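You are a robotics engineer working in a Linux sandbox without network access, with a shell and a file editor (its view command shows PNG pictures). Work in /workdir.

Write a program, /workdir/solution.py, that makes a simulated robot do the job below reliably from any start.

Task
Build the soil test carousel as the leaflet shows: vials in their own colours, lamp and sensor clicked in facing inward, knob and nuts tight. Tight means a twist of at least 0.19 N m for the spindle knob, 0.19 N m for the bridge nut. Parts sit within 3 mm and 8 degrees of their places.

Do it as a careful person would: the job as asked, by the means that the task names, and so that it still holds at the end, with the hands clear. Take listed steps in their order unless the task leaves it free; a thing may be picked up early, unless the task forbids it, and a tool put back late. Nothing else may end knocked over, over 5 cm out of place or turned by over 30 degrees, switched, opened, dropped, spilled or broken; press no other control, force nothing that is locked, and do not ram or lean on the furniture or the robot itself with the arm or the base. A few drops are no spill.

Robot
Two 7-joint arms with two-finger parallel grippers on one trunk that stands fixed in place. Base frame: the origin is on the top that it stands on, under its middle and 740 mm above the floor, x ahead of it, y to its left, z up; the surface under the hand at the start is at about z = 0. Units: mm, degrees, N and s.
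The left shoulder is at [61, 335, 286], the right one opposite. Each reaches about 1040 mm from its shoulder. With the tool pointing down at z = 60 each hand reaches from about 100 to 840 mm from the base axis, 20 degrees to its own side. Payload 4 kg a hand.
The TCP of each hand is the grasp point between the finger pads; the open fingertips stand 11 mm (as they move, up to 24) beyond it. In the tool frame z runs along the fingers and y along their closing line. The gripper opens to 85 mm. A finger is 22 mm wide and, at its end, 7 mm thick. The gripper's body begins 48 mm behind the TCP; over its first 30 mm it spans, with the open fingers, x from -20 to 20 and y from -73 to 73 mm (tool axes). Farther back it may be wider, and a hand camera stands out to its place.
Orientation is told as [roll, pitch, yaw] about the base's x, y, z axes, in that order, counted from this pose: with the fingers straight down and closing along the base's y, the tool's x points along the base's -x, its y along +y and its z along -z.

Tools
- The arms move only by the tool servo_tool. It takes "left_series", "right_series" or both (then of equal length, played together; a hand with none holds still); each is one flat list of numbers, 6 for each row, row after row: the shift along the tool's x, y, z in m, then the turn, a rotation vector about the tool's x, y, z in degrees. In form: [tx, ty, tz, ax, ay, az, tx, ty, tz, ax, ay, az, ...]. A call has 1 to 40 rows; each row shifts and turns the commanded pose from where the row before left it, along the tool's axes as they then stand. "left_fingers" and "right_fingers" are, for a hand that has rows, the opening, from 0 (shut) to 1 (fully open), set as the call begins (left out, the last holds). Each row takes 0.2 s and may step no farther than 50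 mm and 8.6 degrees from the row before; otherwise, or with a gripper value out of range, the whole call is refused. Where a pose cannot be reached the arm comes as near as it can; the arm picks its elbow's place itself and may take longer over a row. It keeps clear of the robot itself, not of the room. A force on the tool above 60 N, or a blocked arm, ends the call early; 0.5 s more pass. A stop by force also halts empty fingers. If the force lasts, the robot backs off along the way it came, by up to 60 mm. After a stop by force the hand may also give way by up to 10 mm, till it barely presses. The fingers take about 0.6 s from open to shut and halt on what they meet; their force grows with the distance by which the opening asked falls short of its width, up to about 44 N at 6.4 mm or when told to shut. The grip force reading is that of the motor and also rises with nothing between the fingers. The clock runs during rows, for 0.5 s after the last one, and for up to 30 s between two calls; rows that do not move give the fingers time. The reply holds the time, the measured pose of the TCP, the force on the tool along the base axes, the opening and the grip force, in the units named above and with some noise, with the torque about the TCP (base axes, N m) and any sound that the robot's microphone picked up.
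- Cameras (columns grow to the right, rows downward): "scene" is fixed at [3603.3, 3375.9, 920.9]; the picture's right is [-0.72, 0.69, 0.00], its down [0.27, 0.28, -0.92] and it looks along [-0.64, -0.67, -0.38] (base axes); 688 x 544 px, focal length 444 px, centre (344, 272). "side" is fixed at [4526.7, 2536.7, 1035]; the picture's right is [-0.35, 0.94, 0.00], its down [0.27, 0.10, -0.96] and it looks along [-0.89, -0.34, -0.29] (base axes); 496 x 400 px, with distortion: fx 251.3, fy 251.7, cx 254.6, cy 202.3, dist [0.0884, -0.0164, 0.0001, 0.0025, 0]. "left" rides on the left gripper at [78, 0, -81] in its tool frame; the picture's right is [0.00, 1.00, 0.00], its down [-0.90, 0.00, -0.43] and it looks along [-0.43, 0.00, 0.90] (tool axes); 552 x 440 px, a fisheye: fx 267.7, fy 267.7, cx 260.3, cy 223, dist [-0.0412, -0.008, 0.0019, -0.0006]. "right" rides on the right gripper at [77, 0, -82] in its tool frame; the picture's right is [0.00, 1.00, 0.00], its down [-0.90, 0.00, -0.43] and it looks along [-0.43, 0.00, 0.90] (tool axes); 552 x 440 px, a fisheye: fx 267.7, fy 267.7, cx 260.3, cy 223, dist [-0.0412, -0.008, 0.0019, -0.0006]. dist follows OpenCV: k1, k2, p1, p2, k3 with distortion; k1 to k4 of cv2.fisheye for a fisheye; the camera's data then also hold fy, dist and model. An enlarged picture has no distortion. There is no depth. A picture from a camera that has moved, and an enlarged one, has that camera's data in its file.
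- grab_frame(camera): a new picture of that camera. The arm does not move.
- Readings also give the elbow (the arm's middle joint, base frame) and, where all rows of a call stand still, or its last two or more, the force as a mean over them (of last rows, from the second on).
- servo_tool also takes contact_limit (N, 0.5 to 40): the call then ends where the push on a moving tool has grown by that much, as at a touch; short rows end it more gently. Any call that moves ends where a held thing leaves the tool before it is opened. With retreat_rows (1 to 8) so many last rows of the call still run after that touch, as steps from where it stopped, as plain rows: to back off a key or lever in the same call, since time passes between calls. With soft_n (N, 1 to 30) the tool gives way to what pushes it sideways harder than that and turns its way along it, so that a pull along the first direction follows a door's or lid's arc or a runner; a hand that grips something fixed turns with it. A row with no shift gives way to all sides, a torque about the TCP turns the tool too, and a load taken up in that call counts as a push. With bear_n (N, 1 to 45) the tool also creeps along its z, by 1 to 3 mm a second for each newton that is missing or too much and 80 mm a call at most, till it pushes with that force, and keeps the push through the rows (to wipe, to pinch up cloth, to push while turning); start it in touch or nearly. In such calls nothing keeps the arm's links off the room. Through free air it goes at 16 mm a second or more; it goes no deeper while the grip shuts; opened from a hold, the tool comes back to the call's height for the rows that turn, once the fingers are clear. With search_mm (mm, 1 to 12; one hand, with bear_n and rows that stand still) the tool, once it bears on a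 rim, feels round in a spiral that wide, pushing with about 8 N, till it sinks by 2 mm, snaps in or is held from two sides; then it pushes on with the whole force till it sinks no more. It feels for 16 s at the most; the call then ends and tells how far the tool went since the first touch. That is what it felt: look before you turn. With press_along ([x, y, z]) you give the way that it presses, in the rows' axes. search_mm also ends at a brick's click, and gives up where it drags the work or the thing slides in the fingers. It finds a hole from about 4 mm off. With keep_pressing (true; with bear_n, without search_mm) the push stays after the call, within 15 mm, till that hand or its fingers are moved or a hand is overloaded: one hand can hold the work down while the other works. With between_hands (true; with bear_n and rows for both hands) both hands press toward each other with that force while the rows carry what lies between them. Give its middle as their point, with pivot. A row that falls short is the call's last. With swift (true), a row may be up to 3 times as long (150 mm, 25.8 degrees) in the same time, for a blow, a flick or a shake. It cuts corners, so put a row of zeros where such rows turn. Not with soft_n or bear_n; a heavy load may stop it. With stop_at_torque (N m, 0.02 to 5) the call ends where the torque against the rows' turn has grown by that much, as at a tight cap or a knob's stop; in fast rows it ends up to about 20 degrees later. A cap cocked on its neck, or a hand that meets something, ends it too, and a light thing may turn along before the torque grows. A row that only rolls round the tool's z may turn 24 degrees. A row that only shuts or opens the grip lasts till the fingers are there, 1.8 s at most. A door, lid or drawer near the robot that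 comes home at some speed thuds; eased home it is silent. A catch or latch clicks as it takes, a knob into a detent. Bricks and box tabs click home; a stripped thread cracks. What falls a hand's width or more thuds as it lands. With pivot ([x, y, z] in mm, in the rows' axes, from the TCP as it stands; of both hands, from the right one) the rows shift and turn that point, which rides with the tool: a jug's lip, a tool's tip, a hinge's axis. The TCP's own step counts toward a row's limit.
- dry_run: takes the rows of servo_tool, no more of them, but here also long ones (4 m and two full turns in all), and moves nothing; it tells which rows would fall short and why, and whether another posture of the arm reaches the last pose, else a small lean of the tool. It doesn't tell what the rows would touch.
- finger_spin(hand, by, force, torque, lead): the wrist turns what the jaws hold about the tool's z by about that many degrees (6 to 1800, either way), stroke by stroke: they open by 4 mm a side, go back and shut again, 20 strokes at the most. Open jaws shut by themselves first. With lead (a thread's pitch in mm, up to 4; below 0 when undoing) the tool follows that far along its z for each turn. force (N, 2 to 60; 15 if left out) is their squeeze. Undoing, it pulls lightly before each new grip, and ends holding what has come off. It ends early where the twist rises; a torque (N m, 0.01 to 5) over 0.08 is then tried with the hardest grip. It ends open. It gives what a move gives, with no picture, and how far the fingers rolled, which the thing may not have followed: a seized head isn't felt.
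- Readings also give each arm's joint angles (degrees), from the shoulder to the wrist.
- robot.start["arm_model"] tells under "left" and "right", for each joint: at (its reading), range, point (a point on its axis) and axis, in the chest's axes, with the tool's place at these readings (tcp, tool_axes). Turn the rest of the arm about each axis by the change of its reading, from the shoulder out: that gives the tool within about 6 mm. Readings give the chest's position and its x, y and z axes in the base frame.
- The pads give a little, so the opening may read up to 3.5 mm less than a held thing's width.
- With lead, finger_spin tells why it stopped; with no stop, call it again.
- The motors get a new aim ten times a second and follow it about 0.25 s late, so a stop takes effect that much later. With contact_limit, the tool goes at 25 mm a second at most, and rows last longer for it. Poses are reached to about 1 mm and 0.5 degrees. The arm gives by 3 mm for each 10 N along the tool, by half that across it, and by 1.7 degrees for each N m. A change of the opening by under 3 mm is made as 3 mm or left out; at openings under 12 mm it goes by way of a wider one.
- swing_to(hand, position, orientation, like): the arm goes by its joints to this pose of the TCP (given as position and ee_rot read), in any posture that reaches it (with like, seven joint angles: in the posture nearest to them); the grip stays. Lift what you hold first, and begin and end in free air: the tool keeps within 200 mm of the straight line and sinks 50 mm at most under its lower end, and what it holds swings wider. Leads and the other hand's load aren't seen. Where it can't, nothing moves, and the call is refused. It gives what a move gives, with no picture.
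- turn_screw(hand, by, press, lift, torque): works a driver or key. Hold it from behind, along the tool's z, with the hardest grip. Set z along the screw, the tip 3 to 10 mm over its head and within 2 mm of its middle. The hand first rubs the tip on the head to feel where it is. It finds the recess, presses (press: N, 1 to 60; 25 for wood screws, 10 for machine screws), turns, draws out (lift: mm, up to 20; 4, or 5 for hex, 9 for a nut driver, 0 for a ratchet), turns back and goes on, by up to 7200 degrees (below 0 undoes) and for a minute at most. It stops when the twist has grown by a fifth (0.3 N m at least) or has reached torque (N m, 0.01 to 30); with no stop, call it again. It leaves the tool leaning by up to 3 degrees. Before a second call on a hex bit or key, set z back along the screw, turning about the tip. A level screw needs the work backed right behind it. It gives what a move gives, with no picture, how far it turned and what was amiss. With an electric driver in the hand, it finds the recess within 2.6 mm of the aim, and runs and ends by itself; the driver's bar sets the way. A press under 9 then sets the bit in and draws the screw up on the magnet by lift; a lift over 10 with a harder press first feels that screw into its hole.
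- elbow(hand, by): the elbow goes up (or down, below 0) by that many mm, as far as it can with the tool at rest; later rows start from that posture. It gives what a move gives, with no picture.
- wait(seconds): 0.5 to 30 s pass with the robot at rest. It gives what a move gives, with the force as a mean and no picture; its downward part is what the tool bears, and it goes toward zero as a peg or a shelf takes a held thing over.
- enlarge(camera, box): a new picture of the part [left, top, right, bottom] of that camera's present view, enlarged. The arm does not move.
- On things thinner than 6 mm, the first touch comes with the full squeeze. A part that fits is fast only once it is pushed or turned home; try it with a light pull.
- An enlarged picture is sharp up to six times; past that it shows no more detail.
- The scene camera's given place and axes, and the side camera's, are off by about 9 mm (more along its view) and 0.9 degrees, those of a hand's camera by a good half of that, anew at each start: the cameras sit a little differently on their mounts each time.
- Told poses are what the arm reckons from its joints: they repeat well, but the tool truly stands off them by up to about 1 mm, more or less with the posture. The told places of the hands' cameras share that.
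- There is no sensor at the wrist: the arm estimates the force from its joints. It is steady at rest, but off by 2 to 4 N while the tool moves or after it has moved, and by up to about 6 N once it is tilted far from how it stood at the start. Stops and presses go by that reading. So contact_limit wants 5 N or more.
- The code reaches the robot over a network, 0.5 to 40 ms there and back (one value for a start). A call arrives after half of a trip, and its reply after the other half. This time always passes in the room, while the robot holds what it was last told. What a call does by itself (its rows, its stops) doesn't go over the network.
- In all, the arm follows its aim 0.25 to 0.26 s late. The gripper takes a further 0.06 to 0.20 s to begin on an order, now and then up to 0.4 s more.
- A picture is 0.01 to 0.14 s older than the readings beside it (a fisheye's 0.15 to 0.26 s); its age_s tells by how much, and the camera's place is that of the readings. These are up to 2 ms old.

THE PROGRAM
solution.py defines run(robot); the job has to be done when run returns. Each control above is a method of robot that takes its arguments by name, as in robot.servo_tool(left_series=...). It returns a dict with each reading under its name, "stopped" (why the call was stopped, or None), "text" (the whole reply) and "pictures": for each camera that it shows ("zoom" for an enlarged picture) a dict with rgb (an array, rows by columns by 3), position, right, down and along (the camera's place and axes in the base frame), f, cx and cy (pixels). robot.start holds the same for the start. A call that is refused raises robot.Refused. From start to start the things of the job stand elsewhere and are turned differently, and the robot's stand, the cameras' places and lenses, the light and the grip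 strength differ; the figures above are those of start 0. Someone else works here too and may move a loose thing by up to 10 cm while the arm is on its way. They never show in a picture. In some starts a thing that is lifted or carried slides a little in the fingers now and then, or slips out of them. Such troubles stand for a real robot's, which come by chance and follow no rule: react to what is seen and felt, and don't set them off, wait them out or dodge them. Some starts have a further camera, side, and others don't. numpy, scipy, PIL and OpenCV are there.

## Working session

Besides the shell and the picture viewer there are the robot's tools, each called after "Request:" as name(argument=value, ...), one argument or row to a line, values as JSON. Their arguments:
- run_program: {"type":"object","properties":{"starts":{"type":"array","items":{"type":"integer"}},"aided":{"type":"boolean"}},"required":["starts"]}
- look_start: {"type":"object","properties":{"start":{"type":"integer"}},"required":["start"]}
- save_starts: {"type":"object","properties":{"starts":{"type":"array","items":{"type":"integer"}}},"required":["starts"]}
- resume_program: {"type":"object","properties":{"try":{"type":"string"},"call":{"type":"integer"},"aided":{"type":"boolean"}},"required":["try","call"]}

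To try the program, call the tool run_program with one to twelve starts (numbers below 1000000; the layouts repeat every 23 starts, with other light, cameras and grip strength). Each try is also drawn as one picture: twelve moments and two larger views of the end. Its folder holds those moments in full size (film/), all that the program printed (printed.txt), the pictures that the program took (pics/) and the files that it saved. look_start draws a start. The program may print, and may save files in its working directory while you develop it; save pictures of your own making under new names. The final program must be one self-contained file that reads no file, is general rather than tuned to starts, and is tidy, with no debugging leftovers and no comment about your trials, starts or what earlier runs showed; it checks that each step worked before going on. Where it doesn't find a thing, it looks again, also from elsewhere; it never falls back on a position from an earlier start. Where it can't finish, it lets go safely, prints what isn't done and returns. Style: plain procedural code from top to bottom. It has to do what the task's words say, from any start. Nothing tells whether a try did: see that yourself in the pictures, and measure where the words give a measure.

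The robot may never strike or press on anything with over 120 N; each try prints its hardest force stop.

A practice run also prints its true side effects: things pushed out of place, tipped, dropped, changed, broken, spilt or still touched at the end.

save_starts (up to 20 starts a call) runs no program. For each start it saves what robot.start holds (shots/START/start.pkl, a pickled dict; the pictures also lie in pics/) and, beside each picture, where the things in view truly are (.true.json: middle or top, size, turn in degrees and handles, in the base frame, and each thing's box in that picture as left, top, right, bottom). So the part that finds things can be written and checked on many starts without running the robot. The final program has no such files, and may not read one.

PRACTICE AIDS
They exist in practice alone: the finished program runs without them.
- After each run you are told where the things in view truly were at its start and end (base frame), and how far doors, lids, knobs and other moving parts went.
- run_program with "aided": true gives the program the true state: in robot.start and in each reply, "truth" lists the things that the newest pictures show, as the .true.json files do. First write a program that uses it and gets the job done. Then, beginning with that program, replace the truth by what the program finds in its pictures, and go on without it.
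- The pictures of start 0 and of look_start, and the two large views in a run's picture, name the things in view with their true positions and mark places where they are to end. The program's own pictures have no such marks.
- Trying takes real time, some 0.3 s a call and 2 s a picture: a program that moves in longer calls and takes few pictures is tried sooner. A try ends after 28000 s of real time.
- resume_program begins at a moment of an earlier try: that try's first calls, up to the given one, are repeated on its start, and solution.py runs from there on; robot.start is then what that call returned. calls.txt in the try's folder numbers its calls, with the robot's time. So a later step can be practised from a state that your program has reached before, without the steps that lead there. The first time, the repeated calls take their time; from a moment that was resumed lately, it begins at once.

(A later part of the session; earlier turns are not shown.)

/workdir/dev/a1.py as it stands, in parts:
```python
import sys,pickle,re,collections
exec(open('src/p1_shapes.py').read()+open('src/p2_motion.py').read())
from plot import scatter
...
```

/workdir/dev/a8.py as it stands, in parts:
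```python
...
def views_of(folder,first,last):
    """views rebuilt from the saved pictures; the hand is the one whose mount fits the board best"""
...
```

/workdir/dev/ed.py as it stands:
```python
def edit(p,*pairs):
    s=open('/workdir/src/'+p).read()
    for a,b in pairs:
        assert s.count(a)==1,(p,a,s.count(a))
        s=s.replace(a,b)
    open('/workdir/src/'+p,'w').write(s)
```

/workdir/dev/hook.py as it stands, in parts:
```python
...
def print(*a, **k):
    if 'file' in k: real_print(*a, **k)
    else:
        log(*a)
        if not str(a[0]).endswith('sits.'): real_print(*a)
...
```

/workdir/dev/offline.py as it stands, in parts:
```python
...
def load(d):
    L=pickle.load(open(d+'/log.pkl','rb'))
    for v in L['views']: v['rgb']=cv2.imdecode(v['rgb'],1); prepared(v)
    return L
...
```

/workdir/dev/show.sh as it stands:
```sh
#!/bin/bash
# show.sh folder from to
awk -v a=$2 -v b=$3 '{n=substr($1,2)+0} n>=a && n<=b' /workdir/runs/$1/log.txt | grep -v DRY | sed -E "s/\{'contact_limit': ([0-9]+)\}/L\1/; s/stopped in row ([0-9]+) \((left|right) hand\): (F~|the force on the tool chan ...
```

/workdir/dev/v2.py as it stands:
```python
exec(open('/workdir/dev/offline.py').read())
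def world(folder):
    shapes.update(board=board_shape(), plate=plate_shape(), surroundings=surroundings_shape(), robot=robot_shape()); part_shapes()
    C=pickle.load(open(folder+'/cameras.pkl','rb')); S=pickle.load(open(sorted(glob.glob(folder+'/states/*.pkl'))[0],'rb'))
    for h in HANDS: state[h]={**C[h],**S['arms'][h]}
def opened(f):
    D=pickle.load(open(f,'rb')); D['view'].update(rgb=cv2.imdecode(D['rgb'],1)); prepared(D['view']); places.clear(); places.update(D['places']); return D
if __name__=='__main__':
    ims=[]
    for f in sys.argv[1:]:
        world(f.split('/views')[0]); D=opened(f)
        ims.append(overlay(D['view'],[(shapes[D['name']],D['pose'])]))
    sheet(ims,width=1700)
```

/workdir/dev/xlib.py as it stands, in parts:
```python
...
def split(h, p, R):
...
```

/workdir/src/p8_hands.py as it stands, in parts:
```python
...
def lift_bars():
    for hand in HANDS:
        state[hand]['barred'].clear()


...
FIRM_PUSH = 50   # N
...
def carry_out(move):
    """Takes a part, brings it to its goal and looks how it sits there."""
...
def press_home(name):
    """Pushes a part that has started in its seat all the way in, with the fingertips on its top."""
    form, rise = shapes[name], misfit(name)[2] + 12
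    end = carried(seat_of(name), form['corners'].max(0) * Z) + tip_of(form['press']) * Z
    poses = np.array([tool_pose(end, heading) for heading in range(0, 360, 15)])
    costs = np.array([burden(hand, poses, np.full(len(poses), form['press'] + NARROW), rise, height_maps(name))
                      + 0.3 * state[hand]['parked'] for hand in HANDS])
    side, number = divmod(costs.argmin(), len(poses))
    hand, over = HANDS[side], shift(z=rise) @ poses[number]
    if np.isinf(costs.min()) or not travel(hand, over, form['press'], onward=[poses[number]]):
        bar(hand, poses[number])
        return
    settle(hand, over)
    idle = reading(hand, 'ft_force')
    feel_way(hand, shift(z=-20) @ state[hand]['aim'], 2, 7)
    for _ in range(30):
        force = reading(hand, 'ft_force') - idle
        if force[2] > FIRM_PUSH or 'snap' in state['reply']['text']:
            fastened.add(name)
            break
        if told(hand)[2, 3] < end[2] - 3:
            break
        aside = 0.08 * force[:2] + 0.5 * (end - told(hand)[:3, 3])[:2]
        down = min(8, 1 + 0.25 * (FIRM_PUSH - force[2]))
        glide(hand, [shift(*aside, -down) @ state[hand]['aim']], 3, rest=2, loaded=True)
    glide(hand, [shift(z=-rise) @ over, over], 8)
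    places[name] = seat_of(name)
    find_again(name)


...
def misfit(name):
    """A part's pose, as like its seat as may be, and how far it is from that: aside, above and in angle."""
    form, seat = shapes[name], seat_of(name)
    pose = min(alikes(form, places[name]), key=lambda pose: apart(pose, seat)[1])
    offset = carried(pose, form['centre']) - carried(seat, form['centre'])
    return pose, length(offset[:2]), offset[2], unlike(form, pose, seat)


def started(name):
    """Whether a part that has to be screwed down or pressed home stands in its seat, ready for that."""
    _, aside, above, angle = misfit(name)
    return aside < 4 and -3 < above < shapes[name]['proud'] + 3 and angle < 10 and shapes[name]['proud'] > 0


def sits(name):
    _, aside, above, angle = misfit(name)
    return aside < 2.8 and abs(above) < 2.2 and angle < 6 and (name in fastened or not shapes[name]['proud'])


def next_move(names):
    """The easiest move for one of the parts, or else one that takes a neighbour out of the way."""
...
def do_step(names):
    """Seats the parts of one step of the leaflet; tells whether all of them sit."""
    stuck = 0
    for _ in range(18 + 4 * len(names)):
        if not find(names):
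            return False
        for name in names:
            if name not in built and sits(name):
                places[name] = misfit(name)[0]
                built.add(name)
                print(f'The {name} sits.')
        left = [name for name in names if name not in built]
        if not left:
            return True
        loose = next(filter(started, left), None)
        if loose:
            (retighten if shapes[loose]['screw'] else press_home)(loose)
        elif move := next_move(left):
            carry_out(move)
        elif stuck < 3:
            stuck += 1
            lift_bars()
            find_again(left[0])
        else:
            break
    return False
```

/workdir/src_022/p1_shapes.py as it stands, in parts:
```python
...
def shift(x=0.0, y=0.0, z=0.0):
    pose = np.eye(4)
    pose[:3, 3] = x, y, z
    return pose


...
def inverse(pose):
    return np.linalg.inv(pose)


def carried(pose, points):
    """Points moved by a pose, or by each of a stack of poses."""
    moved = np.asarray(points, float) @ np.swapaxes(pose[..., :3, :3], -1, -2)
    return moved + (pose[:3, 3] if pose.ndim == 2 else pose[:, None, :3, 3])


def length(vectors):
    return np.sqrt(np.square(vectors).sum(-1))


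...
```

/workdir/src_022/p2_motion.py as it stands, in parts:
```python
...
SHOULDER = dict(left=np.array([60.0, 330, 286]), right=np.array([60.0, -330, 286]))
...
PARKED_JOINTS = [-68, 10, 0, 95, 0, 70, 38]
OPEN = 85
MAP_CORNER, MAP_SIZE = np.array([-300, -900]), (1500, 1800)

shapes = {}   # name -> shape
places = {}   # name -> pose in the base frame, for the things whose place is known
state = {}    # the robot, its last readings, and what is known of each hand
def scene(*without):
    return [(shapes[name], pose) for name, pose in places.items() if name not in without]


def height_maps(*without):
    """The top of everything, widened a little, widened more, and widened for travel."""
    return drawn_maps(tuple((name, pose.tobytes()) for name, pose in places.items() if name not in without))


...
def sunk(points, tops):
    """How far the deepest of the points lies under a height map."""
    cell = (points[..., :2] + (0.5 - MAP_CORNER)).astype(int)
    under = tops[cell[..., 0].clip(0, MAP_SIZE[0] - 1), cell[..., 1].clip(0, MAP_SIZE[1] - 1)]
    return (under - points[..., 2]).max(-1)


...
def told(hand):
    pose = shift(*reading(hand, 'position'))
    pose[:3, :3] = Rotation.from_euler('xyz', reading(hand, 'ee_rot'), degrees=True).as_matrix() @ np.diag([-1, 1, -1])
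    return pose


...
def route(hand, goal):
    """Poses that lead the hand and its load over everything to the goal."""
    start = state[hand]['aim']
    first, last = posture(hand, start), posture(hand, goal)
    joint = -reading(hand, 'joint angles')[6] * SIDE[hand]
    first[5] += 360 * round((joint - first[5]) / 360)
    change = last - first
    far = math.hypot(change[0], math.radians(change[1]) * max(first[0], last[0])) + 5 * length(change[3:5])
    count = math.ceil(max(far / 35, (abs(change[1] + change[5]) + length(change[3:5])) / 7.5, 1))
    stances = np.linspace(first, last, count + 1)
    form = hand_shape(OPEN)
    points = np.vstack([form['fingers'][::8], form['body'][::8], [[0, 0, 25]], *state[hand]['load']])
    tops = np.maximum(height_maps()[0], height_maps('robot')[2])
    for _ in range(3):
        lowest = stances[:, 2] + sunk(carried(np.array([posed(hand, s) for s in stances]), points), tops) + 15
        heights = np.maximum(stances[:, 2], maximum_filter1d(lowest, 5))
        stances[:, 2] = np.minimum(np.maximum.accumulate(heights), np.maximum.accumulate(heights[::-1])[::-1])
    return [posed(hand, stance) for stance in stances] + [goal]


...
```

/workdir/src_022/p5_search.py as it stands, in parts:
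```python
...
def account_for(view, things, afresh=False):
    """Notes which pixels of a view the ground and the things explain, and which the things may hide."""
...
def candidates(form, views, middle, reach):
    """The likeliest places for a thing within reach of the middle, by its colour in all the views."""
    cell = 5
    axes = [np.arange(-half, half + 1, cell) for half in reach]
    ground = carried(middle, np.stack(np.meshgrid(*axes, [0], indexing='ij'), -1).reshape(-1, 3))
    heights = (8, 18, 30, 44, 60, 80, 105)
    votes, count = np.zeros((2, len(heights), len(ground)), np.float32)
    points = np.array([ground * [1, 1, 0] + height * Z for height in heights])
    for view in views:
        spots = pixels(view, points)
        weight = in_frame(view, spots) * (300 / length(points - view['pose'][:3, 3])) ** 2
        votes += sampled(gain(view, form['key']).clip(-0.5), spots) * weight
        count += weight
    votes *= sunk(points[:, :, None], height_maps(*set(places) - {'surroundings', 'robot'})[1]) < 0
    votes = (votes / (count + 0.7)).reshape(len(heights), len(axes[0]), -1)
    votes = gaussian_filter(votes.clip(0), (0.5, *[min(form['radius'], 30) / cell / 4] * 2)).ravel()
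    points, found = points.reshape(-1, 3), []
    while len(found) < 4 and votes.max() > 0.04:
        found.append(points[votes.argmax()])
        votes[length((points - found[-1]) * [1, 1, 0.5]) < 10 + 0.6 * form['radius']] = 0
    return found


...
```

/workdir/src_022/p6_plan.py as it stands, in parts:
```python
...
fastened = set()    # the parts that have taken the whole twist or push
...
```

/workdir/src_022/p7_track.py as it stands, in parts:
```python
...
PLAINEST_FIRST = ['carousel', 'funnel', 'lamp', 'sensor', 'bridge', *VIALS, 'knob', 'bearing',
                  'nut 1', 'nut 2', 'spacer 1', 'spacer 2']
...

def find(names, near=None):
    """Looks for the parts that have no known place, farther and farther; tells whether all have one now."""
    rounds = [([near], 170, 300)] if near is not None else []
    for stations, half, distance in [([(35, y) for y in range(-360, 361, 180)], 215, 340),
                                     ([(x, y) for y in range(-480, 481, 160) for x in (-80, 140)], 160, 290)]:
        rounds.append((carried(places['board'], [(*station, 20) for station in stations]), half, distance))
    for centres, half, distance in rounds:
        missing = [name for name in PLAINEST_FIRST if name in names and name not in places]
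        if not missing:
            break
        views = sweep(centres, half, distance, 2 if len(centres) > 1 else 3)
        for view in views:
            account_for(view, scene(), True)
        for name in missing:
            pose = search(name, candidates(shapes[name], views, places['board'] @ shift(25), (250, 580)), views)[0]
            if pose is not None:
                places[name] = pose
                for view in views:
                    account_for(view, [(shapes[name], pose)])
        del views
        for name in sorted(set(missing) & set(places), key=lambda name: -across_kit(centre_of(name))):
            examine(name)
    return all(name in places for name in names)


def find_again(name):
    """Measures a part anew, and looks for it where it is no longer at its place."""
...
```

```bash
cd /workdir && cp -r src src_023 && cat > /tmp/e1.py <<'E'
exec(open('/workdir/dev/ed.py').read())
edit('p5_search.py',
("""    votes *= sunk(points[:, :, None], height_maps(*set(places) - {'surroundings', 'robot'})[1]) < 0
""","""    votes *= sunk(points[:, :, None], height_maps(*set(places) - {'surroundings', 'robot'})[1]) < 0
    votes *= points[..., 0] > SHOULDER['left'][0]
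"""),
("while len(found) < 4 and","while len(found) < 12 and"))
edit('p7_track.py',
("""def find(names, near=None):""",
'''def spot(name, views):
    """A part's pose from wide views, at the likeliest place where its edges bear the colour out; else None."""
    centres = candidates(shapes[name], views, places['board'] @ shift(25), (250, 580))
    while centres:
        pose, (colour, edges), _ = search(name, centres[:4], views)
        if pose is not None and colour > -0.2 and edges > 0.33:
            return pose
        centres.pop(0 if pose is None else length(np.array(centres[:4]) - carried(pose, shapes[name]['centre'])).argmin())
    return None


def find(names, near=None):'''),
("""            pose = search(name, candidates(shapes[name], views, places['board'] @ shift(25), (250, 580)), views)[0]
""","""            pose = spot(name, views)
"""))
edit('p2_motion.py',
("""    tops = np.maximum(height_maps()[0], height_maps('robot')[2])
""","""    tops = np.maximum(height_maps()[0], height_maps('robot')[2]).clip(TALLEST)
"""),
("OPEN = 85\n","OPEN = 85\nTALLEST = 92   # no loose part stands higher, wherever it may be\n"))
edit('p8_hands.py',
("""        if force[2] > FIRM_PUSH or 'snap' in state['reply']['text']:
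            fastened.add(name)
            break
        if told(hand)[2, 3] < end[2] - 3:
            break
""","""        above = told(hand)[2, 3] - end[2]
        if force[2] > FIRM_PUSH or 'snap' in state['reply']['text'] or above < -3:
            if -3 < above < 1.2:
                fastened.add(name)
            break
"""),
("""    return aside < 4 and -3 < above <""","""    return aside < 4 and -6 < above <"""),
("""def sits(name):
    _, aside, above, angle = misfit(name)
    return aside < 2.8 and abs(above) < 2.2 and angle < 6 and (name in fastened or not shapes[name]['proud'])
""",'''def sits(name):
    """Whether a part is home; the height of a pressed one was felt more finely than it is seen."""
    form, (_, aside, above, angle) = shapes[name], misfit(name)
    highest = 2.2 if form['press'] is None else 5
    return aside < 2.8 and -6 < above < highest and angle < 6 and (name in fastened or not form['proud'])
'''),
("""        elif move := next_move(left):
            carry_out(move)
        elif stuck < 3:
            stuck += 1
            lift_bars()
            find_again(left[0])
""","""        elif (fastened.isdisjoint(left) or doubts > 1) and (move := next_move(left)):
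            carry_out(move)
        elif doubts < 4:
            doubts += 1
            lift_bars()
            for name in left:
                find_again(name)
"""),
("""    \"\"\"Seats the parts of one step of the leaflet; tells whether all of them sit.\"\"\"
    stuck = 0
""","""    \"\"\"Seats the parts of one step of the leaflet; tells whether all of them sit.

    Where there is no move, or a fastened part seems amiss, it looks again before anything else.
    \"\"\"
    doubts = 0
"""))
E
python /tmp/e1.py && cat > dev/a9.py <<'E'
exec(open('/workdir/dev/a8.py').read().split("if __name__")[0])
folder,call,a,b=sys.argv[1],sys.argv[2],int(sys.argv[3]),int(sys.argv[4])
world(folder); S=pickle.load(open(f'{folder}/states/{call}.pkl','rb'))
places.update({k:S['places'][k] for k in ('robot','board','plate','surroundings')})
V=views_of(folder,a,b); print([(v['call'],v['hand'][0]) for v in V])
for v in V: account_for(v,scene(),True)
real=search
def search(*a):
    r=real(*a); print('    try',None if r[0] is None else (inverse(places['plate'])@r[0])[:3,3].round(),np.round(r[1],2)); return r
for name in PLAINEST_FIRST:
    t=time.time(); pose=spot(name,V); print(name,round(time.time()-t,1))
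    if pose is not None:
        places[name]=pose
        for v in V: account_for(v,[(shapes[name],pose)])
E
OMP_NUM_THREADS=1 timeout 500 python dev/a9.py runs/023_start72 255 55 95 | paste - - | cut -c1-200
```

```text
Traceback (most recent call last):
  File "/workdir/dev/a9.py", line 1, in <module>
    exec(open('/workdir/dev/a8.py').read().split("if __name__")[0])
    ~~~~^^^^^^^^^^^^^^^^^^^^^^^^^^^^^^^^^^^^^^^^^^^^^^^^^^^^^^^^^^^
  File "<string>", line 1
    exec(open('/workdir/dev/v2.py').read().split("
                                                 ^
SyntaxError: unterminated string literal (detected at line 1)
```

```bash
cd /workdir && sed -i '1s/.*/exec(open("\/workdir\/dev\/a8.py").read().rsplit("if __name__",1)[0])/' dev/a9.py && OMP_NUM_THREADS=1 timeout 500 python dev/a9.py runs/023_start72 255 55 95 | paste - - | cut -c1-200
```

```text
[(58, 'r'), (62, 'r'), (65, 'r'), (69, 'r'), (72, 'r'), (76, 'r'), (79, 'r'), (83, 'r'), (86, 'r'), (93, 'l')]	    try [ -62. -185.   11.] [0.71 0.62]
carousel 2.7	    try [158. 203.  13.] [0.86 0.64]
funnel 1.8	    try [  88. -385.   11.] [0.74 0.6 ]
lamp 2.9	    try [ 31. 139.  26.] [0.76 0.69]
sensor 4.1	    try [-13. 228.  33.] [0.85 0.66]
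bridge 1.6	    try [164. 287.  11.] [0.26 0.58]
green vial 1.4	    try [-69. 352.  12.] [0.44 0.65]
yellow vial 1.4	    try [-79. 142.  13.] [0.45 0.53]
orange vial 1.3	    try [ 62. 329.  12.] [0.71 0.68]
red vial 1.4	    try [ 96. 372.   1.] [0.56 0.63]
purple vial 1.7	    try [-85. 403.   0.] [0.22 0.63]
blue vial 1.2	    try [ -39. -342.    9.] [0.6  0.61]
knob 1.6	    try [183.  69.   6.] [0.33 0.5 ]
bearing 1.4	    try [-58. 206.  11.] [0.44 0.63]
nut 1 0.9	    try [  38. -400.   -1.] [0.19 0.69]
nut 2 0.7	    try [-87. 315.  92.] [0.22 0.63]
spacer 1 1.1	    try [ -88. -316.   10.] [0.24 0.68]
spacer 2 0.9	
```

```bash
cd /workdir && sed -e 's/^real=search/import inspect; exec(open("\/workdir\/src\/p5_search.py").read().replace("votes *= points[..., 0] > SHOULDER[\\x27left\\x27][0]","pass"))\nreal=search/' dev/a9.py > /tmp/a9b.py && OMP_NUM_THREADS=1 timeout 500 python /tmp/a9b.py runs/023_start72 255 55 95 | tail -16 | cut -c1-100; cat dev/mk.sh; dev/mk.sh; python -c "import ast;ast.parse(open('solution.py').read())"; tail -3 solution.py
```

```text
    try [-85. 403.   0.] [0.22 0.63]
blue vial 1.0
    try [ -39. -342.    9.] [0.6  0.61]
knob 1.6
    try [183.  69.   6.] [0.33 0.5 ]
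bearing 1.4
    try [-58. 206.  11.] [0.44 0.63]
nut 1 1.0
    try [  38. -400.   -1.] [0.19 0.69]
nut 2 0.7
    try [-87. 315.  92.] [0.22 0.63]
spacer 1 1.2
    try [-113.  568.    3.] [0.42 0.  ]
    try [-215.  346.    5.] [0.31 0.33]
    try [ -89. -317.   14.] [0.24 0.5 ]
spacer 2 1.6
#!/bin/bash
# usage: mk.sh [extra python lines]
cd /workdir; cat src/p*.py dev/hook.py > solution.py; for l in "$@"; do echo "$l" >> solution.py; done; python -m py_compile solution.py && wc -l solution.py
2001 solution.py
    for hand in HANDS: park(hand)
RESUME = None
UNTIL = None
```

```bash
cd /workdir && sed -i 's/colour > -0.2 and edges > 0.33/colour > -0.2 and edges > 0.36/' src/p7_track.py && dev/mk.sh
```

```text
2001 solution.py
```

Request:
run_program(
  starts=[88,89,90,91,95,108],
)

```text
start 88: the program ran to its end; ended at 1951 s after 885 calls; force stops 0; side effects: none; picture: runs/024_start88/film.png
truly, at the start (base frame, mm): spindle bearing middle [654.0, -236.0, 17.0], turned -137.0 degrees; vial carousel middle [467.0, -372.0, 35.0], turned 8.0 degrees; red vial middle [596.0, 248.0, 26.0], turned 90.0 degrees; orange vial middle [398.0, 140.0, 37.0], turned -149.0 degrees; yellow vial middle [634.0, 248.0, 26.0], turned 66.0 degrees; green vial middle [695.0, 19.0, 37.0], turned 178.0 degrees; blue vial middle [436.0, 107.0, 37.0], turned 121.0 degrees; purple vial middle [562.0, 28.0, 37.0], turned -167.0 degrees; long spacer middle [450.0, -465.0, 52.0], turned 90.0 degrees; long spacer middle [450.0, 165.0, 52.0], turned 90.0 degrees; funnel bridge middle [525.0, 78.0, 29.0], turned 90.0 degrees; feed funnel middle [717.0, 132.0, 26.0], turned 22.0 degrees; spindle knob middle [639.0, -49.0, 23.0], turned -94.0 degrees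; test lamp middle [703.0, -375.0, 26.0], turned 31.0 degrees; colour sensor middle [407.0, 246.0, 15.0], turned 60.0 degrees; bridge nut middle [704.0, -573.0, 12.0], turned 57.0 degrees
truly, at the end (base frame, mm): spindle bearing middle [538.0, -150.0, 32.0], turned -172.0 degrees; vial carousel middle [538.0, -150.0, 62.0], turned 90.0 degrees; red vial middle [500.0, -149.0, 68.0], turned -150.0 degrees; orange vial middle [520.0, -116.0, 68.0], turned 146.0 degrees; yellow vial middle [558.0, -117.0, 68.0], turned -14.0 degrees; green vial middle [578.0, -150.0, 68.0], turned 133.0 degrees; blue vial middle [557.0, -184.0, 68.0], turned 149.0 degrees; purple vial middle [519.0, -183.0, 68.0], turned 107.0 degrees; long spacer middle [500.0, -224.0, 66.0], turned -98.0 degrees; long spacer middle [498.0, -76.0, 66.0], turned -138.0 degrees; funnel bridge middle [499.0, -150.0, 111.0], turned 90.0 degrees; feed funnel middle [499.0, -150.0, 125.0], turned -111.0 degrees; spindle knob middle [538.0, -150.0, 98.0], turned 91.0 degrees; test lamp middle [564.0, -225.0, 53.0], turned 90.0 degrees; colour sensor middle [564.0, -74.0, 53.0], turned 90.0 degrees; bridge nut middle [499.0, -224.0, 127.0], turned -130.0 degrees
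The carousel is built.
calls 885 time 1951.3 cpu 144 MB 494

start 89: the program ran to its end; ended at 1981 s after 890 calls; force stops 0; side effects: none; picture: runs/024_start89/film.png
truly, at the start (base frame, mm): spindle bearing middle [556.0, 368.0, 13.0], turned -68.0 degrees; vial carousel middle [713.0, 165.0, 35.0], turned -49.0 degrees; red vial middle [174.0, 271.0, 37.0], turned 116.0 degrees; orange vial middle [180.0, 45.0, 37.0], turned 103.0 degrees; yellow vial middle [306.0, 65.0, 37.0], turned 50.0 degrees; green vial middle [157.0, 315.0, 37.0], turned -70.0 degrees; blue vial middle [236.0, 226.0, 37.0], turned 172.0 degrees; purple vial middle [272.0, 86.0, 37.0], turned 90.0 degrees; long spacer middle [815.0, 100.0, 52.0], turned -180.0 degrees; long spacer middle [185.0, 100.0, 52.0], turned -180.0 degrees; funnel bridge middle [272.0, 175.0, 29.0], turned -180.0 degrees; feed funnel middle [106.0, 159.0, 15.0], turned -61.0 degrees; spindle knob middle [528.0, 297.0, 23.0], turned -154.0 degrees; test lamp middle [782.0, 282.0, 26.0], turned 143.0 degrees; colour sensor middle [342.0, 103.0, 24.0], turned -84.0 degrees; bridge nut middle [733.0, 284.0, 23.0], turned -81.0 degrees
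truly, at the end (base frame, mm): spindle bearing middle [500.0, 188.0, 32.0], turned -76.0 degrees; vial carousel middle [500.0, 188.0, 62.0], turned 179.0 degrees; red vial middle [499.0, 149.0, 68.0], turned 39.0 degrees; orange vial middle [466.0, 170.0, 68.0], turned -78.0 degrees; yellow vial middle [467.0, 208.0, 68.0], turned -5.0 degrees; green vial middle [501.0, 228.0, 68.0], turned -8.0 degrees; blue vial middle [535.0, 208.0, 68.0], turned -91.0 degrees; purple vial middle [534.0, 168.0, 68.0], turned -141.0 degrees; long spacer middle [427.0, 149.0, 66.0], turned 145.0 degrees; funnel bridge middle [499.0, 149.0, 111.0], turned -180.0 degrees; feed funnel middle [500.0, 149.0, 125.0], turned -174.0 degrees; spindle knob middle [500.0, 188.0, 98.0], turned 170.0 degrees; test lamp middle [576.0, 214.0, 53.0], turned 180.0 degrees; colour sensor middle [425.0, 214.0, 53.0], turned 180.0 degrees; bridge nut middle [574.0, 149.0, 127.0], turned -141.0 degrees; bridge nut middle [426.0, 149.0, 127.0], turned -6.0 degrees
The carousel is built.
calls 890 time 1980.8 cpu 148 MB 494

start 90: the program ran to its end; ended at 2043 s after 951 calls; force stops 0; side effects: none; picture: runs/024_start90/film.png
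truly, at the start (base frame, mm): spindle bearing middle [738.0, -257.0, 17.0], turned 151.0 degrees; vial carousel middle [525.0, -385.0, 35.0], turned 115.0 degrees; red vial middle [678.0, 191.0, 9.0], turned 179.0 degrees; orange vial middle [531.0, -30.0, 37.0], turned 167.0 degrees; yellow vial middle [601.0, 154.0, 37.0], turned 51.0 degrees; green vial middle [499.0, 38.0, 37.0], turned 91.0 degrees; blue vial middle [531.0, -68.0, 37.0], turned -60.0 degrees; purple vial middle [458.0, 100.0, 37.0], turned 91.0 degrees; long spacer middle [500.0, -515.0, 52.0], turned 90.0 degrees; long spacer middle [500.0, 115.0, 52.0], turned 90.0 degrees; funnel bridge middle [575.0, 28.0, 29.0], turned 90.0 degrees; feed funnel middle [443.0, 186.0, 26.0], turned 143.0 degrees; spindle knob middle [640.0, -403.0, 23.0], turned -139.0 degrees; test lamp middle [629.0, -513.0, 26.0], turned -126.0 degrees; colour sensor middle [742.0, 184.0, 13.0], turned 168.0 degrees; bridge nut middle [627.0, -593.0, 12.0], turned -119.0 degrees
truly, at the end (base frame, mm): spindle bearing middle [588.0, -200.0, 32.0], turned 45.0 degrees; vial carousel middle [589.0, -200.0, 62.0], turned 89.0 degrees; red vial middle [550.0, -199.0, 68.0], turned -39.0 degrees; orange vial middle [570.0, -165.0, 68.0], turned -164.0 degrees; yellow vial middle [609.0, -167.0, 68.0], turned -85.0 degrees; green vial middle [629.0, -200.0, 68.0], turned -13.0 degrees; blue vial middle [608.0, -233.0, 68.0], turned 134.0 degrees; purple vial middle [569.0, -233.0, 68.0], turned 170.0 degrees; long spacer middle [550.0, -274.0, 66.0], turned 115.0 degrees; long spacer middle [549.0, -126.0, 66.0], turned 97.0 degrees; funnel bridge middle [549.0, -199.0, 111.0], turned 90.0 degrees; feed funnel middle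 [549.0, -200.0, 125.0], turned 77.0 degrees; spindle knob middle [588.0, -200.0, 98.0], turned 153.0 degrees; test lamp middle [614.0, -275.0, 53.0], turned 90.0 degrees; colour sensor middle [614.0, -124.0, 53.0], turned 90.0 degrees; bridge nut middle [549.0, -274.0, 127.0], turned -101.0 degrees
The carousel is built.
calls 951 time 2043.4 cpu 163 MB 497

start 91: the program ran to its end; ended at 2413 s after 1166 calls; force stops 0; side effects: none; picture: runs/024_start91/film.png
truly, at the start (base frame, mm): spindle bearing middle [452.0, -299.0, 17.0], turned -36.0 degrees; vial carousel middle [425.0, -185.0, 35.0], turned 115.0 degrees; red vial middle [360.0, 295.0, 37.0], turned -31.0 degrees; orange vial middle [625.0, 392.0, 26.0], turned 104.0 degrees; yellow vial middle [651.0, 257.0, 37.0], turned -88.0 degrees; green vial middle [385.0, 359.0, 37.0], turned 107.0 degrees; blue vial middle [512.0, 384.0, 26.0], turned -153.0 degrees; purple vial middle [349.0, 397.0, 26.0], turned 62.0 degrees; long spacer middle [400.0, -315.0, 52.0], turned 90.0 degrees; long spacer middle [400.0, 315.0, 52.0], turned 90.0 degrees; funnel bridge middle [475.0, 228.0, 29.0], turned 90.0 degrees; feed funnel middle [373.0, 176.0, 39.0], turned -55.0 degrees; spindle knob middle [674.0, -12.0, 12.0], turned 37.0 degrees; test lamp middle [635.0, -394.0, 15.0], turned 146.0 degrees; colour sensor middle [587.0, 159.0, 34.0], turned 169.0 degrees; bridge nut middle [547.0, -387.0, 12.0], turned -5.0 degrees
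truly, at the end (base frame, mm): spindle bearing middle [488.0, 0.0, 32.0], turned -143.0 degrees; vial carousel middle [488.0, 0.0, 62.0], turned 90.0 degrees; red vial middle [450.0, 1.0, 68.0], turned 93.0 degrees; orange vial middle [470.0, 34.0, 68.0], turned 37.0 degrees; yellow vial middle [508.0, 34.0, 68.0], turned -82.0 degrees; green vial middle [528.0, 0.0, 68.0], turned 40.0 degrees; blue vial middle [508.0, -34.0, 68.0], turned -115.0 degrees; purple vial middle [469.0, -34.0, 68.0], turned -156.0 degrees; long spacer middle [450.0, -75.0, 66.0], turned -130.0 degrees; long spacer middle [450.0, 74.0, 66.0], turned -2.0 degrees; funnel bridge middle [449.0, 1.0, 111.0], turned 90.0 degrees; feed funnel middle [331.0, 173.0, 20.0], turned -80.0 degrees; spindle knob middle [488.0, 0.0, 98.0], turned -120.0 degrees; test lamp middle [514.0, -75.0, 53.0], turned 90.0 degrees; colour sensor middle [514.0, 76.0, 53.0], turned 90.0 degrees; bridge nut middle [449.0, -74.0, 127.0], turned -48.0 degrees
Not done: funnel.
calls 1166 time 2413.2 cpu 182 MB 495

start 95: the program ran to its end; ended at 1956 s after 880 calls; force stops 0; side effects: none; picture: runs/024_start95/film.png
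truly, at the start (base frame, mm): spindle bearing middle [569.0, 170.0, 12.0], turned -34.0 degrees; vial carousel middle [573.0, -184.0, 35.0], turned 160.0 degrees; red vial middle [297.0, 267.0, 37.0], turned -118.0 degrees; orange vial middle [330.0, 35.0, 37.0], turned -159.0 degrees; yellow vial middle [188.0, 191.0, 37.0], turned 148.0 degrees; green vial middle [399.0, 310.0, 37.0], turned 56.0 degrees; blue vial middle [141.0, 215.0, 26.0], turned -122.0 degrees; purple vial middle [291.0, 321.0, 26.0], turned -89.0 degrees; long spacer middle [647.0, -294.0, 52.0], turned 135.0 degrees; long spacer middle [202.0, 152.0, 52.0], turned 135.0 degrees; funnel bridge middle [316.0, 143.0, 29.0], turned 135.0 degrees; feed funnel middle [455.0, 246.0, 37.0], turned 70.0 degrees; spindle knob middle [700.0, -277.0, 23.0], turned 38.0 degrees; test lamp middle [845.0, -220.0, 15.0], turned 177.0 degrees; colour sensor middle [389.0, 127.0, 26.0], turned -122.0 degrees; bridge nut middle [795.0, -265.0, 12.0], turned -68.0 degrees
truly, at the end (base frame, mm): spindle bearing middle [486.0, -9.0, 32.0], turned -113.0 degrees; vial carousel middle [487.0, -9.0, 62.0], turned 133.0 degrees; red vial middle [458.0, -35.0, 68.0], turned -51.0 degrees; orange vial middle [450.0, 2.0, 68.0], turned 176.0 degrees; yellow vial middle [478.0, 30.0, 68.0], turned -72.0 degrees; green vial middle [515.0, 18.0, 68.0], turned 19.0 degrees; blue vial middle [524.0, -20.0, 68.0], turned -94.0 degrees; purple vial middle [496.0, -47.0, 68.0], turned -151.0 degrees; long spacer middle [512.0, -89.0, 66.0], turned -14.0 degrees; long spacer middle [406.0, 16.0, 66.0], turned 176.0 degrees; funnel bridge middle [459.0, -37.0, 111.0], turned 135.0 degrees; feed funnel middle [458.0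, -37.0, 125.0], turned 87.0 degrees; spindle knob middle [486.0, -9.0, 98.0], turned -51.0 degrees; test lamp middle [558.0, -44.0, 53.0], turned 135.0 degrees; colour sensor middle [451.0, 63.0, 53.0], turned 135.0 degrees; bridge nut middle [511.0, -89.0, 127.0], turned 148.0 degrees
The carousel is built.
calls 880 time 1956.2 cpu 152 MB 491

start 108: the program ran to its end; ended at 2324 s after 1082 calls; force stops 0; side effects: none; picture: runs/024_start108/film.png
truly, at the start (base frame, mm): spindle bearing middle [474.0, -232.0, 17.0], turned -111.0 degrees; vial carousel middle [538.0, -422.0, 35.0], turned -106.0 degrees; red vial middle [786.0, 157.0, 9.0], turned 88.0 degrees; orange vial middle [771.0, 88.0, 26.0], turned 165.0 degrees; yellow vial middle [477.0, 75.0, 37.0], turned 108.0 degrees; green vial middle [566.0, 149.0, 37.0], turned 11.0 degrees; blue vial middle [685.0, 45.0, 37.0], turned 119.0 degrees; purple vial middle [633.0, 157.0, 37.0], turned -118.0 degrees; long spacer middle [500.0, -515.0, 52.0], turned 90.0 degrees; long spacer middle [500.0, 115.0, 52.0], turned 90.0 degrees; funnel bridge middle [575.0, 28.0, 29.0], turned 90.0 degrees; feed funnel middle [703.0, 196.0, 26.0], turned -106.0 degrees; spindle knob middle [755.0, -268.0, 23.0], turned -67.0 degrees; test lamp middle [613.0, -611.0, 15.0], turned 125.0 degrees; colour sensor middle [756.0, -46.0, 24.0], turned 86.0 degrees; bridge nut middle [643.0, -491.0, 23.0], turned 78.0 degrees
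truly, at the end (base frame, mm): spindle bearing middle [588.0, -200.0, 32.0], turned 136.0 degrees; vial carousel middle [589.0, -200.0, 62.0], turned 89.0 degrees; red vial middle [550.0, -200.0, 68.0], turned 163.0 degrees; orange vial middle [569.0, -166.0, 68.0], turned 156.0 degrees; yellow vial middle [609.0, -167.0, 68.0], turned -45.0 degrees; green vial middle [628.0, -200.0, 68.0], turned 5.0 degrees; blue vial middle [608.0, -233.0, 68.0], turned -145.0 degrees; purple vial middle [569.0, -233.0, 68.0], turned -56.0 degrees; long spacer middle [549.0, -275.0, 66.0], turned -146.0 degrees; long spacer middle [550.0, -126.0, 66.0], turned -177.0 degrees; funnel bridge middle [550.0, -200.0, 111.0], turned -90.0 degrees; feed funnel middle [551.0, -201.0, 125.0], turned 140.0 degrees; spindle knob middle [588.0, -200.0, 98.0], turned -164.0 degrees; test lamp middle [614.0, -276.0, 53.0], turned 90.0 degrees; colour sensor middle [614.0, -125.0, 53.0], turned 90.0 degrees; bridge nut middle [549.0, -274.0, 127.0], turned 89.0 degrees
The carousel is built.
calls 1080 time 2324.3 cpu 187 MB 493
```

```bash
cd /workdir; python dev/sum.py runs/024_start* | cut -c1-260; grep -n "MOVE funnel" runs/024_start91/log.txt | cut -c1-200 | head -30
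```

```text
== runs/024_start108 {'red vial': 3, 'lamp': 4, 'sensor': 2, 'spacer 1': 2, 'spacer 2': 3, 'bridge': 2, 'funnel': 2}
   [314 698s]   grasp green vial 80/138 x-0.3 y0.2 z2.0 a-0.1
   [362 765s]   misfit yellow vial [2. 0. 0.]
   [464 926s]   grasp red vial 87/148 x-0.5 y0.1 z1.8 a1.5
   [566 1095s]   grasp lamp 47/68 x2.8 y0.0 z2.8 a1.9
   lamp | [589 1123s] FIND ['lamp'] [ 617.65 -410.28   38.71]
   [626 1186s]   grasp lamp 42/76 x-1.8 y0.1 z-0.2 a0.3
   spacer 1 | [774 1434s]     r [ -53.9 -223.5  160.2] [0.1, -0.2, -150.1] w 0.0 stopped in row 10 (right hand): the held thing left the tool; the commanded pose is now the measured on
   spacer 1 | [775 1438s] FIND ['spacer 1'] [ 535.6 -423.3   20. ]
   spacer 2 | [869 1597s]     r [-40.1 125.6 192. ] [-0.3, -0.2, 117.4] w 0.0 stopped in row 9 (right hand): the held thing left the tool; the commanded pose is now the measured one 
   spacer 2 | [870 1600s] FIND ['spacer 2'] [548.7 -74.7  20. ]
   [900 1647s]   grasp spacer 2 58/108 x1.7 y-0.3 z0.2 a0.1
   [998 1797s]   grasp nut 1 32/71 x0.4 y-0.4 z1.4 a-0.8
   funnel | [1052 2278s]   BAR left (114.9,394.4,57.8 t170.0)
   [1065 2296s]   grasp funnel 92/134 x-1.7 y-0.2 z-0.1 a0.2
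   dry refusals 13 | ['[1080 2324s] The carousel is built.']
== runs/024_start88 {'lamp': 2, 'sensor': 3, 'nut 1': 3}
   [779 1596s]   grasp nut 1 34/75 x-3.6 y0.8 z4.4 a-3.3
   dry refusals 0 | ['[885 1951s] The carousel is built.']
== runs/024_start89 {'green vial': 2, 'lamp': 3, 'sensor': 2, 'funnel': 2}
    | [2 8s] SWING right [-68.3, 6.7, 0.5, 97.6, -0.1, 75.5, 38.8] None
   [429 891s]   grasp red vial 79/149 x-2.1 y-0.1 z0.6 a-1.7
   [540 1060s]   grasp lamp 46/63 x0.7 y0.4 z-1.2 a-3.5
   [779 1429s]   grasp nut 1 31/77 x-1.0 y-0.3 z2.0 a-1.1
   dry refusals 0 | ['[890 1981s] The carousel is built.']
== runs/024_start90 {'carousel': 3, 'red vial': 2, 'lamp': 2, 'sensor': 4}
    | [2 8s] SWING right [-65.3, 6.7, 3.8, 97.7, -0.3, 75.6, 39.2] None
   carousel | [250 408s] FIND ['carousel'] [ 525.92 -385.59   34.7 ]
   carousel | [275 442s]     r [ -23.4 -181.1  189.7] [-0.3, -0.1, -104.3] w 0.0 stopped in row 5 (right hand): the held thing left the tool; the commanded pose is now the measured one
   carousel | [276 444s] FIND ['carousel'] [ 566.1 -380.9   20. ]
   [513 981s]   grasp red vial 75/123 x-0.3 y0.6 z2.4 a0.3
   red vial | [524 1001s] SWING left [-68.2, 6.9, 0.5, 97.6, -0.1, 75.6, 38.6] None
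   [594 1112s]   grasp lamp 53/82 x-0.9 y0.2 z2.0 a0.7
   sensor | [641 1178s]     l [ 33.1 289.  143.1] [-2.8, 4.6, 140.3] w 0.0 stopped in row 8 (left hand): the held thing left the tool; the commanded pose is now the measured one 
   sensor | [642 1181s] FIND ['sensor'] [623.5  88.5  20. ]
   dry refusals 0 | ['[951 2043s] The carousel is built.']
== runs/024_start91 {'carousel': 2, 'lamp': 2, 'sensor': 4}
   [198 336s]   grasp bearing 56/108 x0.3 y0.8 z1.5 a2.2
   carousel | [258 426s] FIND ['carousel'] [ 425.02 -185.67   34.83]
   [322 522s]   grasp knob 34/76 x1.7 y0.3 z0.2 a-0.3
   [549 1052s]   grasp lamp 102/163 x1.8 y-0.4 z0.2 a0.2
   [660 1230s]   grasp sensor 53/73 x-2.7 y0.4 z0.0 a-1.0
   [733 1339s]   grasp spacer 1 60/110 x-1.4 y-0.3 z2.7 a1.2
   funnel | [896 1950s] FIND ['funnel'] [372.5  175.59  39.06]
   funnel | [1035 2176s] FIND ['funnel'] None
   funnel | [1166 2413s] Not done: funnel.
   dry refusals 0 | ['[1166 2413s] Not done: funnel.']
== runs/024_start95 {'lamp': 3, 'sensor': 3, 'nut 1': 2}
   [195 340s]   grasp bearing 60/116 x1.8 y0.2 z0.2 a0.1
   [251 423s]   grasp carousel 270/381 x0.4 y0.0 z1.1 a0.4
   [443 898s]   misfit yellow vial [1.9 1.1 0. ]
   [515 1014s]   grasp lamp 71/127 x-1.7 y-0.4 z-1.6 a-0.7
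   [540 1051s]   grasp lamp 53/82 x-0.8 y-0.0 z1.5 a0.2
   [612 1164s]   grasp sensor 58/81 x-1.7 y0.6 z-0.1 a-0.1
   [852 1914s]   misfit nut 1 [ 0.5 -1.6  0. ]
   dry refusals 0 | ['[880 1956s] The carousel is built.']
373:[883 1933s] MOVE funnel left seat cost 0.5 lean 1/0 w44/59 grasp [ 0.   0.  58.1] from (-114.0,176.7,12.9 t1.2) to (-39.1,0.8,98.8 t0.0) cpu 148
```

```bash
cd /workdir && dev/show.sh 024_start91 860 1170 200; grep -n "search funnel" runs/024_start91/log.txt | head -3; ls runs/024_start91/views | grep -E "^0(88|89|9)" | tr '\n' ' '
```

```text
[864 1714s] grasp nut 2 30/76 x-0.5 y-0.1 z-0.0 a-0.3
[865 1714s] fit seen_goal 34/61 d [-0.46 0.38 -0. ] rot [-0. -0. 0.]
[865 1714s] goal (-38.7,74.6,115.0 t0.0)
[870 1718s] l L7 [-38.5 75.1 157.2] [-0.1, 0.0, 41.2] F [1.2, 2.3, -0.6] w 25.6 STOP6
[871 1720s] l L7 [-38.5 75.1 157.1] [-0.1, -0.1, 41.3] F [1.4, 6.0, 3.6] w 25.6 
[871 1721s] insert nut 2 True (-38.0,75.5,119.1 t0.4)
[872 1721s] l spin [-39.1 75.3 156.2] [0.3, 0.7, -68.8] F [-0.3, 0.4, -1.4] w 38.0 fingers rolled: 830.0 | strokes: 6
[873 1782s] l spin [-38.7 74.7 155.2] [0.1, 0.1, -59.0] F [-1.4, 0.6, -0.9] w 37.6 fingers rolled: 890.0 | strokes: 6
[874 1853s] l spin [-38.6 74.3 154.7] [0.0, -0.4, 90.2] F [0.0, 1.5, -0.7] w 38.0 the twist at the wrist rose to the torque asked for fingers rolled: 425.0 | strokes: 6
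[875 1911s] l spin [-38.8 74.2 154.4] [-0.1, -0.4, 70.9] F [-0.9, 2.0, -1.1] w 38.0 the twist at the wrist rose to the torque asked for fingers rolled: 11.0 | strokes: 2
[883 1933s] fit follow_plate 21/36 d [-0.08 0.2 -0. ] rot [-0. -0. -0.2]
[883 1933s] search nut 2 2 (-38.6,73.9,115.3 t0.0) [0.11 0.41] 103.9
[883 1933s] misfit nut 2 [0.2 0.3 0. ]
[883 1933s] The nut 2 sits.
[883 1933s] MOVE funnel left seat cost 0.5 lean 1/0 w44/59 grasp [ 0. 0. 58.1] from (-114.0,176.7,12.9 t1.2) to (-39.1,0.8,98.8 t0.0) cpu 148
[886 1938s] fit drift_of 10/137 d [0.21 0.85 0. ] rot [ 0. -0.1 0. ]
[893 1946s] search funnel 2 (-151.3,170.3,15.1 t0.0) [0.09 0.13] 4.8
[896 1950s] search funnel 3 (-122.7,172.1,40.6 t104.7) [0.24 0.12] 66.9
[896 1950s] FIND ['funnel'] [372.5 175.59 39.06]
[905 1962s] search funnel 3 (-144.7,170.9,-0.7 t23.5) [0.28 0.3 ] 4.9
[905 1962s] search funnel 3 (-133.7,175.1,13.2 t41.7) [0.38 0.33] 10.8
[905 1962s] search funnel 3 (-164.0,187.7,17.6 t0.0) [0.27 0.21] 7.8
[905 1962s] search funnel 3 None [0 0] 0.0
[905 1962s] search funnel 3 None [0 0] 0.0
[905 1962s] search funnel 3 None [0 0] 0.0
[905 1962s] search funnel 3 None [0 0] 0.0
[905 1962s] search funnel 3 None [0 0] 0.0
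[905 1962s] search funnel 3 None [0 0] 0.0
[905 1962s] search funnel 3 None [0 0] 0.0
[905 1962s] search funnel 3 None [0 0] 0.0
[905 1962s] search funnel 3 None [0 0] 0.0
[939 2024s] search funnel 10 (-152.0,185.6,-6.7 t26.7) [-0.07 0.38] 7.9
[945 2034s] search funnel 2 (-142.9,169.3,0.8 t25.0) [0.31 0.18] 85.9
[949 2047s] search funnel 3 (-141.2,177.4,4.2 t31.7) [0.27 0.17] 79.2
[1035 2176s] search funnel 28 (-156.6,176.9,-1.5 t0.0) [0.46 0.26] 20.2
[1035 2176s] search funnel 28 (-140.7,175.6,4.1 t25.4) [0.45 0.29] 16.4
[1035 2176s] search funnel 28 (-175.3,140.3,39.4 t90.0) [0.33 0.28] 7.5
[1035 2176s] search funnel 28 (-154.0,177.3,81.7 t180.0) [0.38 0.2 ] 7.5
[1035 2176s] search funnel 28 (-160.8,188.3,78.3 t159.2) [0.23 0.27] 90.8
[1035 2176s] search funnel 28 (-185.5,196.3,54.8 t113.1) [0.34 0.21] 8.7
[1035 2176s] search funnel 28 None [0 0] 0.0
[1035 2176s] search funnel 28 (-153.7,200.7,101.3 t82.2) [-0.05 0.16] 0.2
[1035 2176s] search funnel 28 None [0 0] 0.0
[1035 2176s] search funnel 28 None [0 0] 0.0
[1035 2176s] search funnel 28 None [0 0] 0.0
[1035 2176s] search funnel 28 None [0 0] 0.0
[1035 2176s] FIND ['funnel'] None
[1069 2247s] search funnel 10 (-158.4,140.4,15.3 t53.0) [0.29 0.27] 8.9
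[1069 2247s] search funnel 10 (-142.1,189.3,81.0 t152.1) [0.35 0.25] 97.0
[1069 2247s] search funnel 10 None [0 0] 0.0
[1069 2247s] search funnel 10 None [0 0] 0.0
[1069 2247s] search funnel 10 None [0 0] 0.0
[1069 2247s] search funnel 10 (-128.0,171.6,29.2 t98.2) [-0.11 0.45] 11.3
[1075 2258s] search funnel 2 (-142.3,169.5,1.2 t30.1) [0.18 0.19] 24.0
[1079 2272s] search funnel 3 (-130.8,176.1,17.5 t82.6) [-0.21 0.54] 35.7
[1165 2400s] search funnel 28 (-149.0,175.0,2.3 t9.9) [0.51 0.26] 20.9
[1165 2400s] search funnel 28 (-141.8,174.3,1.4 t26.1) [0.35 0.3 ] 10.4
[1165 2400s] search funnel 28 (-171.0,138.5,38.6 t87.2) [0.4 0.25] 5.2
[1165 2400s] search funnel 28 (-126.0,174.6,45.8 t114.5) [0.38 0.23] 2.3
[1165 2400s] search funnel 28 (-183.8,199.7,46.9 t95.1) [0.48 0.24] 14.5
[1165 2400s] search funnel 28 (-164.6,186.4,88.9 t180.0) [0.3 0.21] 86.5
[1165 2400s] search funnel 28 None [0 0] 0.0
[1165 2400s] search funnel 28 None [0 0] 0.0
[1165 2400s] search funnel 28 (-174.6,201.2,123.9 t180.0) [0.02 0.18] 63.7
[1165 2400s] search funnel 28 None [0 0] 0.0
[1165 2400s] search funnel 28 None [0 0] 0.0
[1165 2400s] search funnel 28 None [0 0] 0.0
[1166 2413s] Not done: funnel.
8:[76 137s]   search funnel 10 (-116.5,176.1,12.2 t0.0) [0.82 0.7 ] 48.7
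32:[130 238s]   search funnel 2 (-114.6,176.3,12.9 t1.2) [0.95 0.75] 100.6
375:[893 1946s]   search funnel 2 (-151.3,170.3,15.1 t0.0) [0.09 0.13] 4.8
0880_examine.pkl 0883_examine.pkl 0886_drift_of.pkl 0890_examine.pkl 0893_examine.pkl 0896_examine.pkl 0942_examine.pkl 0945_examine.pkl 0949_examine.pkl 
```

View /workdir/runs/024_start91/film.png

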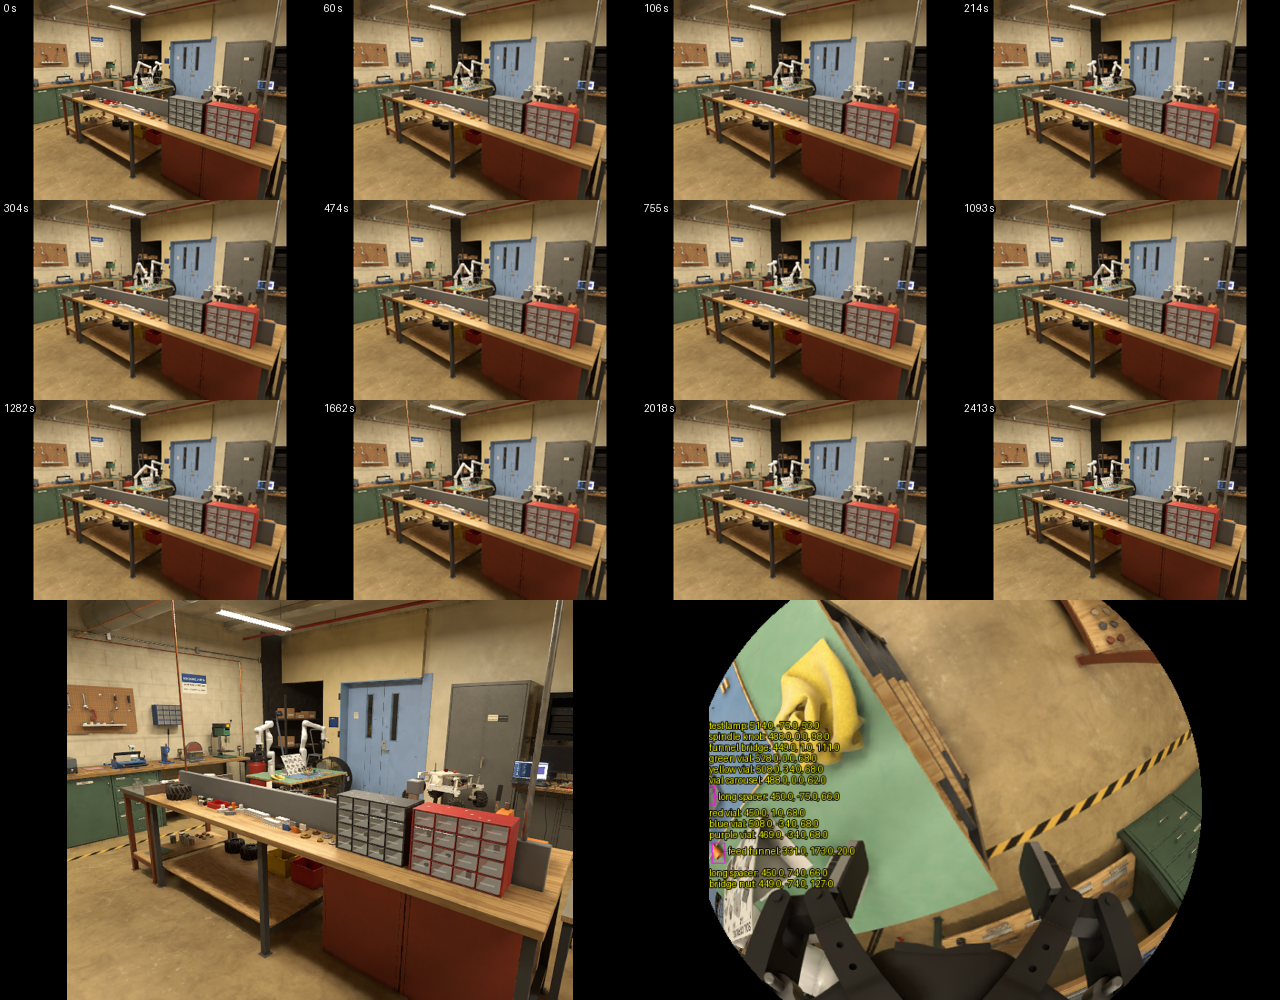

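```bash
cd /workdir && ls runs/024_start91/views | grep -E "^01[23]" | tr '\n' ' '; OMP_NUM_THREADS=1 timeout 100 python dev/v2.py runs/024_start91/views/{0127_examine,0130_examine,0886_drift_of,0890_examine,0893_examine,0896_examine,0942_examine,0945_examine}.pkl
```

```text
0121_examine.pkl 0124_examine.pkl 0127_examine.pkl 0130_examine.pkl 0133_examine.pkl 0136_examine.pkl 0139_examine.pkl 
```

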